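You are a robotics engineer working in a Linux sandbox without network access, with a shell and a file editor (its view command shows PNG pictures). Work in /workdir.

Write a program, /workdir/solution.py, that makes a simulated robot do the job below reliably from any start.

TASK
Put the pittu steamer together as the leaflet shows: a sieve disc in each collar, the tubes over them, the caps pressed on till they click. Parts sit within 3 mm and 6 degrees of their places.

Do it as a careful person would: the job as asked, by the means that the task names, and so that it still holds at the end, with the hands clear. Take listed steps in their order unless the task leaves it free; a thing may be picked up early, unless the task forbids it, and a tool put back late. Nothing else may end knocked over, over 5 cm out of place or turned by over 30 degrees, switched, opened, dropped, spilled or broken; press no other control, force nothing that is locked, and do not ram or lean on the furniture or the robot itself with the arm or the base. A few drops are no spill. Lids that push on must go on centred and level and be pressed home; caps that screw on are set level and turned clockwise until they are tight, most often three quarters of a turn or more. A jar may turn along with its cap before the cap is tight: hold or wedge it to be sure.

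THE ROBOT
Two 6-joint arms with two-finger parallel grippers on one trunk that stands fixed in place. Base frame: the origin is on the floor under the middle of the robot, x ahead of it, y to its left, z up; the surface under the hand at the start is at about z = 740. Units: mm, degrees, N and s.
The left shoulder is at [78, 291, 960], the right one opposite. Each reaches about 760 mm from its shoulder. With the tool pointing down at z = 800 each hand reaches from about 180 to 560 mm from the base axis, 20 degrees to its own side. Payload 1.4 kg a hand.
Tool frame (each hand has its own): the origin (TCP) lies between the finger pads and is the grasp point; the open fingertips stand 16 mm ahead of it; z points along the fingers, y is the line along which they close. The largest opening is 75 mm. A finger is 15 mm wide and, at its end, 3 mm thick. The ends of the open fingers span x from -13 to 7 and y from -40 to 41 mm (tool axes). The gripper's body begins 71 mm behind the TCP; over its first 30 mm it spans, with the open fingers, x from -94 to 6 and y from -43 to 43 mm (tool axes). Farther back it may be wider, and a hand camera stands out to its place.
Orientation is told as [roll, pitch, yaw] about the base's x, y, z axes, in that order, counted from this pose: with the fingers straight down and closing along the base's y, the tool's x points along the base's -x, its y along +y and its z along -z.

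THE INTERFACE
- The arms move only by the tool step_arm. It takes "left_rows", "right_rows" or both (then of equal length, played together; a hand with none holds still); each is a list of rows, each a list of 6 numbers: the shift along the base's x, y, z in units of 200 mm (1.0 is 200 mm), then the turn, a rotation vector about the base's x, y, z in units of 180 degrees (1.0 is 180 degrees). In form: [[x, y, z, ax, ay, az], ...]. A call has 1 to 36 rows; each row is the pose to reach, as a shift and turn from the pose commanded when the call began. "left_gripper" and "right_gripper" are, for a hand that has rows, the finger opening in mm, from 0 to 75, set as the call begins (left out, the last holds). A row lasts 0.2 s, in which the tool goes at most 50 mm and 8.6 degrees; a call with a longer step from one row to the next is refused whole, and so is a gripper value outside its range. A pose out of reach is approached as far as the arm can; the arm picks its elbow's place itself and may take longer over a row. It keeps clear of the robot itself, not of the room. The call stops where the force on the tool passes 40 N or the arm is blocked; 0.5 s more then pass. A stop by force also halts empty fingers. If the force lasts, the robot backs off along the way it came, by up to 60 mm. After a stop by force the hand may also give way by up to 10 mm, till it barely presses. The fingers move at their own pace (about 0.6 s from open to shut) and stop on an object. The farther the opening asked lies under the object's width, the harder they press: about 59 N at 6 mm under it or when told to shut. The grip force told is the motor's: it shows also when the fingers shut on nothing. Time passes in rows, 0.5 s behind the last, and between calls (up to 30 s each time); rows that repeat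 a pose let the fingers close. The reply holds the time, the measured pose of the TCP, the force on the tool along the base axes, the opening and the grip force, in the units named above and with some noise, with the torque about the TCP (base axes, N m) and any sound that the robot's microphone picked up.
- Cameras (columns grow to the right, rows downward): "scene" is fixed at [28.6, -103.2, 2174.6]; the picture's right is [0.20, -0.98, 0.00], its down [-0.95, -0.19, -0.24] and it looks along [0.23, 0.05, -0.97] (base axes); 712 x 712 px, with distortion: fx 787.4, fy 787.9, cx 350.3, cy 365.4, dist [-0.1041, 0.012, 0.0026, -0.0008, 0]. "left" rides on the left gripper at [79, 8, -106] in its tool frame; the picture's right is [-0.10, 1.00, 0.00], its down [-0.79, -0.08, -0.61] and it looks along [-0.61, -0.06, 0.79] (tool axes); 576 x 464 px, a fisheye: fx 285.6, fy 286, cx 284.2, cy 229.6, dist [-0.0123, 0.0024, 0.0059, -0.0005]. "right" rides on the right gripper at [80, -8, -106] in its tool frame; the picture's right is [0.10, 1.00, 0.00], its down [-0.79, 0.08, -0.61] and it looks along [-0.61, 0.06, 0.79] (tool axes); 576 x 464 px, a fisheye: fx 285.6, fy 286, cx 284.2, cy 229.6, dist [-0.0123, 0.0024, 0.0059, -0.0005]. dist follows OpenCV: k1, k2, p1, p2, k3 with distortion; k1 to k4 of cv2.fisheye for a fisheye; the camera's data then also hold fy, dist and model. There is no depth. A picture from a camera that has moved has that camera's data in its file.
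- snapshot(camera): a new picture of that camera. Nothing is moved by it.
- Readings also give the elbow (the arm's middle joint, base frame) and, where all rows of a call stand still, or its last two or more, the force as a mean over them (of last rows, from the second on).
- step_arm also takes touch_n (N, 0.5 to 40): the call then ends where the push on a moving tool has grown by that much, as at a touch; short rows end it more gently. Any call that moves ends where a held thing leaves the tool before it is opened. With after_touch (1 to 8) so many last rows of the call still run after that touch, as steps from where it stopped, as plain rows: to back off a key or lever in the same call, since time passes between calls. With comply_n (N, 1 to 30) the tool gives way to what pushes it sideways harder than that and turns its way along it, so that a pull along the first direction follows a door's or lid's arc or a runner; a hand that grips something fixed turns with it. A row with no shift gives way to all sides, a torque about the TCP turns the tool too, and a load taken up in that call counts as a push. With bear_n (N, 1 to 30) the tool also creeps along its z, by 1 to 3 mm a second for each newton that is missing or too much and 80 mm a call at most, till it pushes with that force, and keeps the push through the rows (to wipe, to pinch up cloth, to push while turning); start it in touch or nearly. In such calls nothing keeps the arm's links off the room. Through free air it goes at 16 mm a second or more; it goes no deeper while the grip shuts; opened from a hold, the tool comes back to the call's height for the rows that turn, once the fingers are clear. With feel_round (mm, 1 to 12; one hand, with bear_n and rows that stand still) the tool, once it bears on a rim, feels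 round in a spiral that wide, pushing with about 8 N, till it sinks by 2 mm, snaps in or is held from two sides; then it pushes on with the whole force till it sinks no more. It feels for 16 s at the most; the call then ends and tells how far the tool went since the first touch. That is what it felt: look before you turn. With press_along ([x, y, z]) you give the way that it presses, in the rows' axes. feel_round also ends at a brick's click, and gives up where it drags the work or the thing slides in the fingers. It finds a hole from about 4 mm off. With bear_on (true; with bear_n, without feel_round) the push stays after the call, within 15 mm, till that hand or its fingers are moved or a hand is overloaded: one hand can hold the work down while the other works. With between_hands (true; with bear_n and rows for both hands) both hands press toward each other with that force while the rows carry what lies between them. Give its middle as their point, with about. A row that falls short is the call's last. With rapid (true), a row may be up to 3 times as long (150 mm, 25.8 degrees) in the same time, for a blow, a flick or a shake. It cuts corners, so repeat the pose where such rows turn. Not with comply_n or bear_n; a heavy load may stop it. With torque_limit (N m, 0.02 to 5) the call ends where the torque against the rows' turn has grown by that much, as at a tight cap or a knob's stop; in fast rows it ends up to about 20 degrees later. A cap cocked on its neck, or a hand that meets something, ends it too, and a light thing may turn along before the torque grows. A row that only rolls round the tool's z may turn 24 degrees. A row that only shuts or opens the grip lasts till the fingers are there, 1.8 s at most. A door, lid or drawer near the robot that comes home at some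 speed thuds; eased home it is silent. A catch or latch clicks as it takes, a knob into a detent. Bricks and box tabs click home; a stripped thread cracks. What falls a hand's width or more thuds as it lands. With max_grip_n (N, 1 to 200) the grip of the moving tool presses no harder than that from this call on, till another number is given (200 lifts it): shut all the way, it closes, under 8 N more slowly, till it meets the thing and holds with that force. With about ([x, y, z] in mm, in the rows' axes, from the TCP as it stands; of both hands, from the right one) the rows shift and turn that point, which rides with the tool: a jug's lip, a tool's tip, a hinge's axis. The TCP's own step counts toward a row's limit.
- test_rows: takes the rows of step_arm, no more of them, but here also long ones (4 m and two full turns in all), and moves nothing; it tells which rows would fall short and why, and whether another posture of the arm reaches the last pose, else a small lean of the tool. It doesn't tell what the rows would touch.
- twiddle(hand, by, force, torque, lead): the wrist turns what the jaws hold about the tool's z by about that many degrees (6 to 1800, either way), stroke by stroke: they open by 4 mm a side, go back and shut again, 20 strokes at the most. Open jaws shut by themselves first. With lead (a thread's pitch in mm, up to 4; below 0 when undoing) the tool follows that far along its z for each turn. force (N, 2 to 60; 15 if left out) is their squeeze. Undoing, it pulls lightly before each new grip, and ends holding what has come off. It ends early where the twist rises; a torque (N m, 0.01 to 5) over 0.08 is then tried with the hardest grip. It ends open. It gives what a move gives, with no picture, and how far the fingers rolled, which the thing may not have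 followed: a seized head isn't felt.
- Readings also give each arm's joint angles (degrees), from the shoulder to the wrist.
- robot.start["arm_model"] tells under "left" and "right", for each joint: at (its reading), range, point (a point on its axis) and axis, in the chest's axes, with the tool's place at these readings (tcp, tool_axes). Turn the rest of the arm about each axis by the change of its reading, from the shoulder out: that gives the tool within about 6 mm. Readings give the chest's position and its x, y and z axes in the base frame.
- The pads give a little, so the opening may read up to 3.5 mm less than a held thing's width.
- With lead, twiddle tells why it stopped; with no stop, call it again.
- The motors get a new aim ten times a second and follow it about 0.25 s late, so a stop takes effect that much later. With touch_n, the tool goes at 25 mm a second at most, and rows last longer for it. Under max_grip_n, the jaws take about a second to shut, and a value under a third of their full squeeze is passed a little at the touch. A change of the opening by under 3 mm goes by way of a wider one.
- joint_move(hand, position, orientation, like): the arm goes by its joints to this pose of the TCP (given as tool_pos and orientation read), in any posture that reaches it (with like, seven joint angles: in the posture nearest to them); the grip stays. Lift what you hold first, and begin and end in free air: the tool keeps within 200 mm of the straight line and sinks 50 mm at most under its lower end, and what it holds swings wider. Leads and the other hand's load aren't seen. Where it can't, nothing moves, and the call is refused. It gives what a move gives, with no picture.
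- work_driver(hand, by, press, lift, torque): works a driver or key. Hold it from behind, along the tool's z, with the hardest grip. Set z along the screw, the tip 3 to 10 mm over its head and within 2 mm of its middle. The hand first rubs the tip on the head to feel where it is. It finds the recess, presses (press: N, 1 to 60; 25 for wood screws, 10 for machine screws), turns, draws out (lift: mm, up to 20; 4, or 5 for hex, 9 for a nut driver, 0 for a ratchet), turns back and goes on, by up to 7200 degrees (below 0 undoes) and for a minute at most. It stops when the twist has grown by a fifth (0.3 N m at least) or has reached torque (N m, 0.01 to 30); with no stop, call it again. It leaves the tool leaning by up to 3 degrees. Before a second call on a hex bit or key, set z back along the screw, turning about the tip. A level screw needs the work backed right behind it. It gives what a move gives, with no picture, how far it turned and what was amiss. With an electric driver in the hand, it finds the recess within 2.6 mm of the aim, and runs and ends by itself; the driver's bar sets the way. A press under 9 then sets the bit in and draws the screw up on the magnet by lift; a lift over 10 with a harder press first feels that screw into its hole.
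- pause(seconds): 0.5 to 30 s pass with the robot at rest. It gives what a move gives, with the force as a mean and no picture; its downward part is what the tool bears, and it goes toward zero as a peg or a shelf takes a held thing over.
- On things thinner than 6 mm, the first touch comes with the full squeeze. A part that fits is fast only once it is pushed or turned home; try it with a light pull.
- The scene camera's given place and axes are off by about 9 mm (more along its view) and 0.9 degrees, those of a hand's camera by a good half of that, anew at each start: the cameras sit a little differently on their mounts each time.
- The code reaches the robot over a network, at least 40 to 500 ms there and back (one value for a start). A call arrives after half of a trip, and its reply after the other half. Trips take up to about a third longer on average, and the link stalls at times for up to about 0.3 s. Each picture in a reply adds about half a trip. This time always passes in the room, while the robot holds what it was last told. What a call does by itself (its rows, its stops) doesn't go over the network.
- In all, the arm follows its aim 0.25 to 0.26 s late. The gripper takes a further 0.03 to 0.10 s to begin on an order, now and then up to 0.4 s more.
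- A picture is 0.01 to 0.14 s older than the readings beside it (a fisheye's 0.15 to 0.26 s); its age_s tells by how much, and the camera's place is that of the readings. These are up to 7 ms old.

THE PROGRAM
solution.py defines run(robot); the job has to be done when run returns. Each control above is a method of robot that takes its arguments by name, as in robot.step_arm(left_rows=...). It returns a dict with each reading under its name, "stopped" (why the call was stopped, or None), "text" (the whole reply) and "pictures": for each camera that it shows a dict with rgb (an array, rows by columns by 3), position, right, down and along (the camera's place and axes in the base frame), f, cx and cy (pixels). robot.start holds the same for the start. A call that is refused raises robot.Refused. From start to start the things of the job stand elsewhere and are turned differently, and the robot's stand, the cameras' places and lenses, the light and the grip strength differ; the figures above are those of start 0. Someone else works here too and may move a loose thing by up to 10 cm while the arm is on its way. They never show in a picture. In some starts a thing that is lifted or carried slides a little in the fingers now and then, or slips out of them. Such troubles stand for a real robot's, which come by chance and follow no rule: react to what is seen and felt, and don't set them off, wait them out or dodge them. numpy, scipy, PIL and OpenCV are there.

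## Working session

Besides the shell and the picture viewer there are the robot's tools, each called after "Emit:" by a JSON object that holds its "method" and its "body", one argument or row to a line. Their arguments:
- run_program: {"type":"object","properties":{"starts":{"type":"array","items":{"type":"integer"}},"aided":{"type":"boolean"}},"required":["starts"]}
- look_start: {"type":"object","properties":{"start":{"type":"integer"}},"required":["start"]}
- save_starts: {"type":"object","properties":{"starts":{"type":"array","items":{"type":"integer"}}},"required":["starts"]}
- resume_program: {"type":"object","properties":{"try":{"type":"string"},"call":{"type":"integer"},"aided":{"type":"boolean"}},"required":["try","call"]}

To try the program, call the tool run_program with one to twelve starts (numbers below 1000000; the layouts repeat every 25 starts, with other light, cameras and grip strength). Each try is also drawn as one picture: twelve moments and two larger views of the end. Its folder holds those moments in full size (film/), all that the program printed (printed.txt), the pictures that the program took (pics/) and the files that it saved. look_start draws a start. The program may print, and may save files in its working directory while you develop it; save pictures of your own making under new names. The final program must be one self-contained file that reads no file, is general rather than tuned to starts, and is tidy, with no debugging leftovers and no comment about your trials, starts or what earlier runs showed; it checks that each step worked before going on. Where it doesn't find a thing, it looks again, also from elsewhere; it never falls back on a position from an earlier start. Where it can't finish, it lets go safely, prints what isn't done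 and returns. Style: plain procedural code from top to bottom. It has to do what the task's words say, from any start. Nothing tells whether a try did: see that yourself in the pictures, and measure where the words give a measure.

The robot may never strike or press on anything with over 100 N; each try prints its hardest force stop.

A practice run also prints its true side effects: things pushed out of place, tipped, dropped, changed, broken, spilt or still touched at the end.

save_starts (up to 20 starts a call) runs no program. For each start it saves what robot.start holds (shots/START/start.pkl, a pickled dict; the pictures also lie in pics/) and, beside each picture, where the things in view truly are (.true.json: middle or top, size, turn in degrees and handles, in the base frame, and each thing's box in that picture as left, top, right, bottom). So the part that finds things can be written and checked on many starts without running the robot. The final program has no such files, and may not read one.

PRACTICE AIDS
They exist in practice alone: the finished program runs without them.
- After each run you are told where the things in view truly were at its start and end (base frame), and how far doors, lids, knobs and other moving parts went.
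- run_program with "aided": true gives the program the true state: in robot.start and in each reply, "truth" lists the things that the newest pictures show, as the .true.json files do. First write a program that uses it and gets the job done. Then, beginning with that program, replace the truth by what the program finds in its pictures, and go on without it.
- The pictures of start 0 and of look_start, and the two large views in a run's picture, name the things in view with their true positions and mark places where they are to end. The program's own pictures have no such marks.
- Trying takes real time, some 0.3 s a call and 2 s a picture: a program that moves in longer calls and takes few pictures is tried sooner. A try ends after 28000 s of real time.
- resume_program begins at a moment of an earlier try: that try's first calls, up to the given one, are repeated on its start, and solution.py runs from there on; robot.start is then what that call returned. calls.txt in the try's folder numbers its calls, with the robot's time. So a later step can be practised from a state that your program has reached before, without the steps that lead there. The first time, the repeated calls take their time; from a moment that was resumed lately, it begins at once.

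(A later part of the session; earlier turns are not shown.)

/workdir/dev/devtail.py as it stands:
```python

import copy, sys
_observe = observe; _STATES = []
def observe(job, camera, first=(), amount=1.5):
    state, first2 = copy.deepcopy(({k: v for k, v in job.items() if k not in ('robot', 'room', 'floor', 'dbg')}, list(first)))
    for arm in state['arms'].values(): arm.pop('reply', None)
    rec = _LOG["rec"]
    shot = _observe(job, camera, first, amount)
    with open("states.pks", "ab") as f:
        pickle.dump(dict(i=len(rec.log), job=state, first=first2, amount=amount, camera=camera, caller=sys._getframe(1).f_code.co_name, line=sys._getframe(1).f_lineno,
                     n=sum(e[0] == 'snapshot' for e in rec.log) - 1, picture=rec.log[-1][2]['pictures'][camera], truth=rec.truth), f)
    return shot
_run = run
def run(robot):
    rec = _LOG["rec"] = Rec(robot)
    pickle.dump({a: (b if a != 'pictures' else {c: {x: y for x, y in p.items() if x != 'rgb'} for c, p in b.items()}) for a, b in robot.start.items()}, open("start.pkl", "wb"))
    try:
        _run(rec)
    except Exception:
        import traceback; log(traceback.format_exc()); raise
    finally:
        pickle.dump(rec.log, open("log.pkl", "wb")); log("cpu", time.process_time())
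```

```bash
cd /workdir && ls -la . src dev tools versions && wc -l src/* && cat build.sh && cat src/1_*.py
```

```text
.:
total 148
drwxr-xr-x 14 agent agent  4096 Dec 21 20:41 .
drwxr-xr-x 22 root  root   4096 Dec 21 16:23 ..
drwxr-xr-x  2 agent agent  4096 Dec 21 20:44 __pycache__
-rwxr-xr-x  1 agent agent   370 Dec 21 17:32 build.sh
drwxr-xr-x  2 agent agent  4096 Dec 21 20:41 dev
drwxr-xr-x  2 agent agent  4096 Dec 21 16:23 pics
drwxr-xr-x 39 agent agent  4096 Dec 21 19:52 runs
drwxr-xr-x 42 agent agent  4096 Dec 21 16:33 shots
-rw-r--r--  1 agent agent 87996 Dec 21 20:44 solution.py
drwxr-xr-x  2 agent agent  4096 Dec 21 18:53 src
drwxr-xr-x  2 agent agent  4096 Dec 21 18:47 src_v1
drwxr-xr-x  2 agent agent  4096 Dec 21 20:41 src_v2
drwxr-xr-x  3 agent agent  4096 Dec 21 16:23 start0
drwxr-xr-x  2 agent agent  4096 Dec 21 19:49 tools
drwxr-xr-x  2 agent agent  4096 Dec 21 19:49 versions
drwxr-xr-x  2 agent agent  4096 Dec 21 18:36 view

dev:
total 1376
drwxr-xr-x  2 agent agent    4096 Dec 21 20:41 .
drwxr-xr-x 14 agent agent    4096 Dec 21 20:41 ..
-rw-r--r--  1 agent agent 1047169 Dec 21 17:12 V.pkl
-rw-r--r--  1 agent agent    2730 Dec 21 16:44 base0.py
-rw-r--r--  1 agent agent     748 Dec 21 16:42 cam0.py
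-rw-r--r--  1 agent agent    3956 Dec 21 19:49 devhead.py
-rw-r--r--  1 agent agent    1163 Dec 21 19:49 devtail.py
-rw-r--r--  1 agent agent    1447 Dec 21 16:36 e1.py
-rw-r--r--  1 agent agent    1719 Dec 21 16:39 e2.py
-rw-r--r--  1 agent agent    1220 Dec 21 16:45 e3.py
-rw-r--r--  1 agent agent    1443 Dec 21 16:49 e4.py
-rw-r--r--  1 agent agent    4051 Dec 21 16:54 fing.py
-rw-r--r--  1 agent agent    1783 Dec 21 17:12 geo.pkl
-rw-r--r--  1 agent agent     794 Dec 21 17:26 lib.py
-rw-r--r--  1 agent agent    6853 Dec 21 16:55 mounts.pkl
-rw-r--r--  1 agent agent    7328 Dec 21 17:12 off.pkl
-rw-r--r--  1 agent agent    2027 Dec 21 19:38 play.py
-rw-r--r--  1 agent agent    1157 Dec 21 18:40 r1.py
-rw-r--r--  1 agent agent    1070 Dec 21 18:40 r2.py
-rw-r--r--  1 agent agent    1342 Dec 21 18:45 r3.py
-rw-r--r--  1 agent agent    3232 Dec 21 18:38 replay.py
-rw-r--r--  1 agent agent     701 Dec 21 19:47 s1.py
-rw-r--r--  1 agent agent     998 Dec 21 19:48 s2.py
-rw-r--r--  1 agent agent     622 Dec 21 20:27 s3.py
-rw-r--r--  1 agent agent    1061 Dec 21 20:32 s4.py
-rw-r--r--  1 agent agent     999 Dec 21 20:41 s5.py
-rw-r--r--  1 agent agent    1715 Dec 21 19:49 st.py
-rw-r--r--  1 agent agent    1883 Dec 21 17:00 t1.py
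-rw-r--r--  1 agent agent     939 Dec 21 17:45 t10.py
-rw-r--r--  1 agent agent     965 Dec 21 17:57 t11.py
-rw-r--r--  1 agent agent     385 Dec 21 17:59 t12.py
-rw-r--r--  1 agent agent     446 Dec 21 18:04 t13.py
-rw-r--r--  1 agent agent    1213 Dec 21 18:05 t14.py
-rw-r--r--  1 agent agent     920 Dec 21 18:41 t15.py
-rw-r--r--  1 agent agent    2249 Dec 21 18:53 t16.py
-rw-r--r--  1 agent agent     541 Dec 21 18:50 t17.py
-rw-r--r--  1 agent agent    1445 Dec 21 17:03 t2.py
-rw-r--r--  1 agent agent     395 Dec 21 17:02 t3.py
-rw-r--r--  1 agent agent    4502 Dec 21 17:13 t4.py
-rw-r--r--  1 agent agent    3253 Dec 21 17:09 t5.py
-rw-r--r--  1 agent agent     407 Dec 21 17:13 t6.py
-rw-r--r--  1 agent agent     811 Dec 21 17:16 t7.py
-rw-r--r--  1 agent agent    1513 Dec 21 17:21 t8.py
-rw-r--r--  1 agent agent     814 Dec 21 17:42 t9.py
-rw-r--r--  1 agent agent     822 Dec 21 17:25 u1.py
-rw-r--r--  1 agent agent    1305 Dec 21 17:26 u2.py
-rw-r--r--  1 agent agent    1053 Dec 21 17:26 u3.py
-rw-r--r--  1 agent agent   61281 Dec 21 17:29 u3_0.pkl
-rw-r--r--  1 agent agent   56345 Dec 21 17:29 u3_13.pkl
-rw-r--r--  1 agent agent     516 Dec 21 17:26 u3b.py
-rw-r--r--  1 agent agent     922 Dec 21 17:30 u4.py
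-rw-r--r--  1 agent agent    1694 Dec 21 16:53 vis0.py
-rw-r--r--  1 agent agent    6962 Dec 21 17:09 vis1.py
-rw-r--r--  1 agent agent    1743 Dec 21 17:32 x1.py
-rw-r--r--  1 agent agent    3694 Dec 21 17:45 x2.py
-rw-r--r--  1 agent agent    1233 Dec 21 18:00 x3.py
-rw-r--r--  1 agent agent    5961 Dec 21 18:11 x4.py

src:
total 100
drwxr-xr-x  2 agent agent  4096 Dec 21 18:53 .
drwxr-xr-x 14 agent agent  4096 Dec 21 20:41 ..
-rw-r--r--  1 agent agent 14927 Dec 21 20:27 1_geometry.py
-rw-r--r--  1 agent agent 23783 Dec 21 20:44 2_vision.py
-rw-r--r--  1 agent agent  3678 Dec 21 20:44 3_job.py
-rw-r--r--  1 agent agent  5850 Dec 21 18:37 4_motion.py
-rw-r--r--  1 agent agent 14623 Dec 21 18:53 5_planner.py
-rw-r--r--  1 agent agent  7626 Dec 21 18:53 6_survey.py
-rw-r--r--  1 agent agent 10561 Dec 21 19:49 7_handling.py
-rw-r--r--  1 agent agent  1749 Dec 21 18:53 8_main.py

tools:
total 24
drwxr-xr-x  2 agent agent 4096 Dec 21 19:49 .
drwxr-xr-x 14 agent agent 4096 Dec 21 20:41 ..
-rw-r--r--  1 agent agent  727 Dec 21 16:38 crop.py
-rw-r--r--  1 agent agent  947 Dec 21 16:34 kin.py
-rw-r--r--  1 agent agent  581 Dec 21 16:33 mont.py
-rwxr-xr-x  1 agent agent  348 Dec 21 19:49 sum.sh

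versions:
total 176
drwxr-xr-x  2 agent agent  4096 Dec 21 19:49 .
drwxr-xr-x 14 agent agent  4096 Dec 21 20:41 ..
-rw-r--r--  1 agent agent 82247 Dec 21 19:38 v013.py
-rw-r--r--  1 agent agent 84639 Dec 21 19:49 v014.py
  324 src/1_geometry.py
  465 src/2_vision.py
   80 src/3_job.py
  120 src/4_motion.py
  276 src/5_planner.py
  162 src/6_survey.py
  232 src/7_handling.py
   47 src/8_main.py
 1706 total
#!/bin/bash
# build.sh dev [experiment] | final
cd /workdir
if [ "$1" = final ]; then cat src/[0-9]_*.py | grep -v '#dev$' > solution.py
else { echo 'import os; os.environ["OMP_NUM_THREADS"]=os.environ["OPENBLAS_NUM_THREADS"]="1"'; cat src/1_*.py dev/devhead.py src/[2-9]_*.py $2 dev/devtail.py; } > solution.py; fi
python -m py_compile solution.py && wc -l solution.py
"""Puts the pittu steamer together: the lid on the pot, a disc in each collar, the tubes, then the caps.

Lengths are in mm and angles in degrees. A pose is a 4 x 4 matrix. A step is six numbers: a shift, and a turn
about the pose's own origin. One Kalman filter holds the errors of both arms, of the cameras and of all parts.
"""
import cv2
import numpy as np
from scipy import ndimage
from scipy.optimize import least_squares
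from scipy.sparse.csgraph import dijkstra
from scipy.spatial.transform import Rotation

inv = np.linalg.inv
norm = np.linalg.norm

TABLE = 740.0
UP = np.array([0.0, 0.0, 1.0])
SIDE = {"left": 1, "right": -1}
DOWN = np.diag([-1.0, 1.0, -1.0, 1.0])


# ---------------------------------------------------------------- poses

def shift(x, y, z):
    pose = np.eye(4)
    pose[:3, 3] = x, y, z
    return pose


def turn(axis, degrees):
    """A turn about x, y or z (0, 1, 2); for an array of angles, an array of turns."""
    angle = np.radians(degrees)
    pose = np.tile(np.eye(4), np.shape(angle) + (1, 1))
    i, j = (axis + 1) % 3, (axis + 2) % 3
    pose[..., i, i] = pose[..., j, j] = np.cos(angle)
    pose[..., j, i] = np.sin(angle)
    pose[..., i, j] = -np.sin(angle)
    return pose


def carry(pose, points):
    return np.asarray(points, float) @ np.swapaxes(pose[..., :3, :3], -1, -2) + (
        pose[..., None, :3, 3] if pose.ndim > 2 else pose[:3, 3])


def nudge(pose, step):
    moved = shift(*(pose[:3, 3] + step[:3]))
    moved[:3, :3] = Rotation.from_rotvec(step[3:], degrees=True).as_matrix() @ pose[:3, :3]
    return moved


def step_between(start, end):
    swing = Rotation.from_matrix(end[:3, :3] @ start[:3, :3].T).as_rotvec(degrees=True)
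    return np.r_[end[:3, 3] - start[:3, 3], swing]


def lever(origin, point):
    """Turns a step about origin into the same step about point."""
    matrix = np.eye(6)
    matrix[:3, 3:] = np.radians(np.cross(np.eye(3), point - origin).T)
    return matrix


def in_axes(pose):
    """Turns a step in the pose's axes into a step in the outer axes."""
    return np.kron(np.eye(2), pose[:3, :3])


def tilt_of(pose):
    return np.degrees(np.arccos(np.clip(pose[2, 2], -1, 1)))


def disc_grid(radius, spacing):
    line = np.arange(-radius, radius + 0.01, spacing)
    points = np.stack(np.meshgrid(line, line), -1).reshape(-1, 2)
    return points[norm(points, axis=1) <= radius]


# ---------------------------------------------------------------- the arms' geometry

UPPER_ARM = 264.0
FOREARM = np.hypot(245.0, 60.0)
FOREARM_BEND = np.degrees(np.arctan2(60.0, 245.0))
WRIST_TO_TOOL = np.array([44.0, 0.0, 166.3])
JOINT_LOW = np.array([-100.0, -80.0, 22.0, -84.0, 10.0, -110.0])
JOINT_HIGH = np.array([100.0, 112.0, 150.0, 84.0, 170.0, 110.0])
GRIPPER_WEIGHT = 7.0
GRIPPER_MIDDLE = np.array([-35.0, 0.0, -100.0])
FLEX = np.array([0.0, 0.0, 0.0, 0.8, 0.8, 0.0])
JOINTS, BASE, STRAY, MOUNT, BACKLASH = (slice(i, i + 6) for i in range(0, 30, 6))


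def links(hand, base, joints):
    """The frames of the six joints and of the tool, for one posture or an array of them."""
    side, q = SIDE[hand], np.moveaxis(joints, -1, 0)
    frames = [base @ turn(2, -side * q[0])]
    frames.append(frames[-1] @ shift(20, 0, 0) @ turn(1, q[1]))
    frames.append(frames[-1] @ shift(0, 0, UPPER_ARM) @ turn(1, q[2] - 90))
    frames.append(frames[-1] @ shift(245, 0, 60) @ turn(1, q[3] - 90))
    frames.append(frames[-1] @ shift(0, 0, -74) @ turn(0, side * (q[4] - 90)))
    frames.append(frames[-1] @ turn(2, side * q[5]))
    return frames + [frames[-1] @ DOWN @ shift(*WRIST_TO_TOOL)]


def solve_joints(hand, base, pose):
    """The joint angles for a tool pose, or None where it is out of reach."""
    side, local = SIDE[hand], inv(base) @ pose
    wrist = carry(local, -WRIST_TO_TOOL)
    bearing = np.degrees(np.arctan2(wrist[1], wrist[0]))
    axes = turn(2, -bearing) @ local @ DOWN
    pitch = np.arctan2(axes[0, 2], axes[2, 2])
    out, up = np.hypot(wrist[0], wrist[1]) - 20 + 74 * np.sin(pitch), wrist[2] + 74 * np.cos(pitch)
    span = np.hypot(out, up)
    if not 60 < span < UPPER_ARM + FOREARM:
        return None
    shoulder = np.arctan2(out, up) - np.arccos((span**2 + UPPER_ARM**2 - FOREARM**2) / (2 * span * UPPER_ARM))
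    elbow = np.arccos((span**2 - UPPER_ARM**2 - FOREARM**2) / (2 * UPPER_ARM * FOREARM))
    shoulder, elbow = np.degrees(shoulder), np.degrees(elbow) + FOREARM_BEND
    return np.array([-side * bearing, shoulder, elbow, np.degrees(pitch) + 180 - shoulder - elbow,
                     90 - side * np.degrees(np.arcsin(axes[1, 2])),
                     side * np.degrees(np.arctan2(axes[1, 0], axes[1, 1]))])


def jacobian(hand, frames, point):
    """The step about point that one degree of each joint makes."""
    side = SIDE[hand]
    axes = np.array([sign * frame[:3, axis] for frame, axis, sign
                     in zip(frames, (2, 1, 1, 1, 0, 2), (-side, 1, 1, 1, side, side))])
    origins = np.array([frame[:3, 3] for frame in frames[:6]])
    return np.r_[np.radians(np.cross(axes, point - origins).T), axes.T]


def torques(hand, frames, point, weight):
    """The joint torques (N m) of a weight (N) that hangs at point."""
    return -weight * np.degrees(jacobian(hand, frames, point)[2]) / 1000


def nominal_base(hand):
    return shift(60, 300 * SIDE[hand], 960)


def true_base(arm):
    return nudge(nominal_base(arm["hand"]), arm["error"][BASE])


def load_torques(arm, joints):
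    if arm["held"] is None:
        return np.zeros(6)
    frames = links(arm["hand"], nominal_base(arm["hand"]), joints)
    shape = SHAPES[arm["held"]["kind"]]
    middle = carry(frames[-1] @ arm["held"]["pose"], UP * shape["height"] / 2)
    return torques(arm["hand"], frames, middle, shape["weight"])


def joint_error(arm, joints):
    """How far the links stand from the motors' readings, backlash apart."""
    frames = links(arm["hand"], nominal_base(arm["hand"]), joints)
    own = torques(arm["hand"], frames, carry(frames[-1], GRIPPER_MIDDLE), GRIPPER_WEIGHT)
    return arm["error"][JOINTS] + FLEX * (own + load_torques(arm, joints))


def true_joints(arm):
    return arm["read"] + joint_error(arm, arm["read"]) + arm["play"] * arm["error"][BACKLASH]


def tool_pose(arm, joints=None):
    frames = links(arm["hand"], true_base(arm), true_joints(arm) if joints is None else joints)
    return nudge(frames[-1], arm["error"][STRAY])


def joints_for(arm, pose):
    """The true joint angles that put the tool at pose, or None where they are out of range."""
    joints = solve_joints(arm["hand"], true_base(arm), nudge(pose, -arm["error"][STRAY]))
    if joints is None:
        return None
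    motors = joints - arm["error"][JOINTS]
    return joints if (motors > JOINT_LOW).all() and (motors < JOINT_HIGH).all() else None


def aim(point, yaw, lean):
    """The tool pose at point with level jaws, its fingers leaning from straight down toward yaw."""
    return shift(*point) @ turn(2, yaw) @ turn(1, -lean) @ DOWN


def bearing_of(hand, point):
    return np.degrees(np.arctan2(point[1] - 300 * SIDE[hand], point[0] - 60))


FINGER_CORNERS = np.array([(7.1, 2.8, 14.5), (7.0, 7.2, -10.6), (7.1, 20.2, -42.0), (7.0, 25.0, -72.0),
                           (7.7, 0.0, 16.5), (-6.7, 0.0, 16.4), (-43.5, 0.5, -34.5), (-94.0, 0.0, -65.0),
                           (-6.7, 2.8, 16.0), (7.0, 0.0, -72.0), (-94.0, 12.0, -72.0)])
FINGER_EDGES = ((0, 1, 8), (1, 2, 16), (4, 5, 3), (5, 6, 16))


def along(start, end, count, radius):
    return np.c_[np.linspace(start, end, count), np.full(count, float(radius))]


def gripper_balls(opening, mount):
    """Balls (x, y, z, radius) in the tool's frame that cover the fingers, the gripper's body and its camera."""
    corners = FINGER_CORNERS + (0, opening / 2, 0)
    finger = np.vstack([along(corners[a], corners[b], count, 1) for a, b, count
                        in ((0, 1, 3), (1, 2, 3), (2, 3, 2), (4, 9, 6), (5, 6, 5), (6, 7, 4), (8, 10, 6))])
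    body = [along((x, -30, -86), (x, 30, -86), 4, 16) for x in (-80, -56, -32, -8)]
    return np.vstack([finger, finger * (1, -1, 1, 1), *body, along((-44, 0, -115), (-44, 0, -166), 3, 36),
                      along((-15, 0, -140), mount[:3, 3], 6, 8), [(*mount[:3, 3], 16)]])


def body_balls(arm, joints, opening):
    """The balls of the whole arm in the base frame, for an array of postures."""
    frames = links(arm["hand"], true_base(arm), joints)
    groups = ((frames[1], along((0, 0, 60), (0, 0, UPPER_ARM), 5, 45)),
              (frames[2], along((40, 0, 60), (245, 0, 60), 6, 42)),
              (frames[3], np.vstack([along((0, 0, 0), (0, 0, -74), 3, 42), along((35, 0, -68), (70, 0, -68), 2, 40)])),
              (frames[6], gripper_balls(opening, arm["mount"])))
    return (np.concatenate([carry(frame, balls[:, :3]) for frame, balls in groups], axis=1),
            np.concatenate([balls[:, 3] for _, balls in groups]))


# ---------------------------------------------------------------- the parts' shapes
# Each part stands on z = 0 of its own frame and is round about z.
# rings: (radius, z, look, points, half arc; below 0 for the far side). sides: (radius, z from, z to, look, points).
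# wall: the (radius, z) line that blocks the view. tints: (radius, z, -1 for grey or +1 for redder than the wood).
# solids: (radius, z from, z to).

EDGE, DARK, RIDGE = 0, 1, 2
COLLARS = [carry(turn(2, 120.0 * i), (52.0, 0, 0)) for i in range(3)]
SIEVE_FACE, SIEVE_RINGS = 1.7, (9.9, 16.1)
SHAPES = {
    "pot": dict(rings=[(84.4, 81.6, RIDGE, 40, 180), (86.3, 82.0, EDGE, 48, 180)], sides=[(95.0, 36, 44, EDGE, 2)],
                wall=[(70, 0), (88, 20), (93, 40), (84, 74), (84, 80)], tints=[(82, 72, -1), (40, 2, -1)],
                solids=[(96, 0, 60), (88, 60, 82)], radius=96, height=82, weight=5.0),
    "lid": dict(rings=[(92.1, 9.0, EDGE, 56, 180)], sides=[], wall=[(0, 8), (90, 8)],
                tints=[(84, 9, -1), (12, 9, -1)], solids=[(92, 0, 10), (77, 10, 26)],
                radius=92, height=26, weight=3.0),
    "collar": dict(rings=[(23.0, 24.9, RIDGE, 18, 180), (5.4, 10.1, DARK, 8, 180), (15.5, 20.5, EDGE, 10, 180)],
                   sides=[(24.2, 14, 22, EDGE, 2)], wall=[(23, 10), (23, 24), (21, 20), (16.2, 20), (16.2, 10)],
                   tints=[]),
    "disc": dict(rings=[(20.8, 1.7, EDGE, 32, 180), (5.6, 21.0, EDGE, 8, 180)], sides=[(5.6, 10, 19, EDGE, 2)],
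                 wall=[(19.5, 0), (19.5, 1.2), (4.6, 1.2), (4.6, 19.5), (0, 19.5)], tints=[(16, 1.7, -1)],
                 solids=[(21, 0, 2), (6, 2, 22)], radius=21, height=22, weight=0.2),
    "tube": dict(rings=[(27.4, 2.5, RIDGE, 32, 180), (25.3, 125.0, EDGE, 32, 180), (29.7, 30.2, EDGE, 8, 80),
                        (26.6, 90.2, EDGE, 6, 60)],
                 sides=[(30.1, 34, 86, EDGE, 7), (26.4, 96, 122, EDGE, 4), (26.2, 8, 22, EDGE, 2)],
                 wall=[(25, 0), (25, 30), (29, 30), (29, 90), (25, 90), (25, 124)],
                 tints=[(30, 45, 1), (30, 75, 1)], solids=[(30, 0, 92), (27, 92, 125)],
                 radius=30, height=125, weight=1.5),
    "cap": dict(rings=[(28.8, 12.2, EDGE, 36, 180), (9.8, 27.9, DARK, 8, -70), (8.3, 15.6, DARK, 4, 70)],
                sides=[(9.6, 22, 28, DARK, 3), (28.7, 2, 10, EDGE, 2)],
                wall=[(27.5, 0), (27.5, 11.5), (5.5, 11.5), (5.5, 21), (8.5, 21), (8.5, 27), (0, 27)],
                tints=[(20, 12.3, -1)], solids=[(29.5, 0, 13), (10, 13, 31)], radius=30, height=31, weight=0.5),
}


def pieces(kind):
    own = [(SHAPES[kind], np.zeros(3))]
    return own + [(SHAPES["collar"], centre) for centre in COLLARS] if kind == "lid" else own


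def part_pose(part):
    """The pose in the base frame; a held part's own pose is kept in the tool's frame."""
    return part["pose"] if part["arm"] is None else tool_pose(part["arm"]) @ part["pose"]


def hides(kind, points, eye):
    """Which points the part hides from eye, all in the part's frame."""
    way = eye - points
    length = norm(way, axis=1)[:, None]
    way = way / length
    hidden = np.zeros(len(points), bool)
    for shape, centre in pieces(kind):
        wall, start = np.array(shape["wall"], float), points - centre
        (r0, z0), (r1, z1) = wall[:-1].T, wall[1:].T
        rise = np.where(z1 == z0, 0.01, z1 - z0)
        at, slope = r0 + (r1 - r0) / rise * (start[:, 2:] - z0), (r1 - r0) / rise * way[:, 2:]
        a = (way[:, :2] ** 2).sum(1)[:, None] - slope**2 + 1e-12
        b = (start[:, :2] * way[:, :2]).sum(1)[:, None] - at * slope
        square = b * b - a * ((start[:, :2] ** 2).sum(1)[:, None] - at**2)
        for sign in (1, -1):
            reach = (sign * np.sqrt(np.maximum(square, 0)) - b) / a
            share = (start[:, 2:] + reach * way[:, 2:] - z0) / rise
            hidden |= ((square > 0) & (reach > 2.0) & (reach < length) & (share >= 0) & (share <= 1)).any(1)
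    return hidden


def circle(angles):
    return np.c_[np.cos(angles), np.sin(angles), np.zeros(len(angles))]


def outline(kind, eye):
    """The marks of a part that show from eye: rows of point, outward normal, look and tint, in its frame."""
    rows = []
    for shape, centre in pieces(kind):
        near = eye - centre
        bearing, span = np.arctan2(near[1], near[0]), np.hypot(near[0], near[1])
        for radius, z, look, count, arc in shape["rings"]:
            if arc == 180 and 0 < near[2] - z < 0.3 * (span - radius):
                count, arc = count // 2, -80
            out = circle(bearing + np.pi * (arc < 0) + np.radians(arc) * ((2 * np.arange(count) + 1) / count - 1))
            points = out * radius + UP * z
            normals = np.cross(np.cross(UP, out), near - points) * (1 if near[2] > z else -1)
            rows.append(np.c_[points + centre, normals / norm(normals, axis=1)[:, None], [(look, 0)] * count])
        for radius, low, high, look, count in shape["sides"]:
            if span > 1.2 * radius:
                out = circle(bearing + np.repeat([1, -1], count) * np.arccos(radius / span))
                heights = np.tile(np.linspace(low, high, count), 2)[:, None]
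                rows.append(np.c_[out * radius + UP * heights + centre, out, [(look, 0)] * (2 * count)])
        for radius, z, tint in shape["tints"]:
            out = circle(bearing + np.arange(12) * np.pi / 6)
            rows.append(np.c_[out * radius + UP * z + centre, out, [(EDGE, tint)] * 12])
    rows = np.vstack(rows)
    return rows[~hides(kind, rows[:, :3], eye)]


def finger_outline(opening, eye):
    """The marks of the two fingers, in the tool's frame."""
    rows = []
    for side in (1, -1):
        corners = (FINGER_CORNERS + (0, opening / 2, 0)) * (1, side, 1)
        for a, b, count in FINGER_EDGES:
            points = np.linspace(corners[a], corners[b], count + 2)[1:-1]
            normals = np.cross(corners[b] - corners[a], eye - points)
            rows.append(np.c_[points, normals / norm(normals, axis=1)[:, None], [(EDGE, 0)] * count])
    return np.vstack(rows)
```

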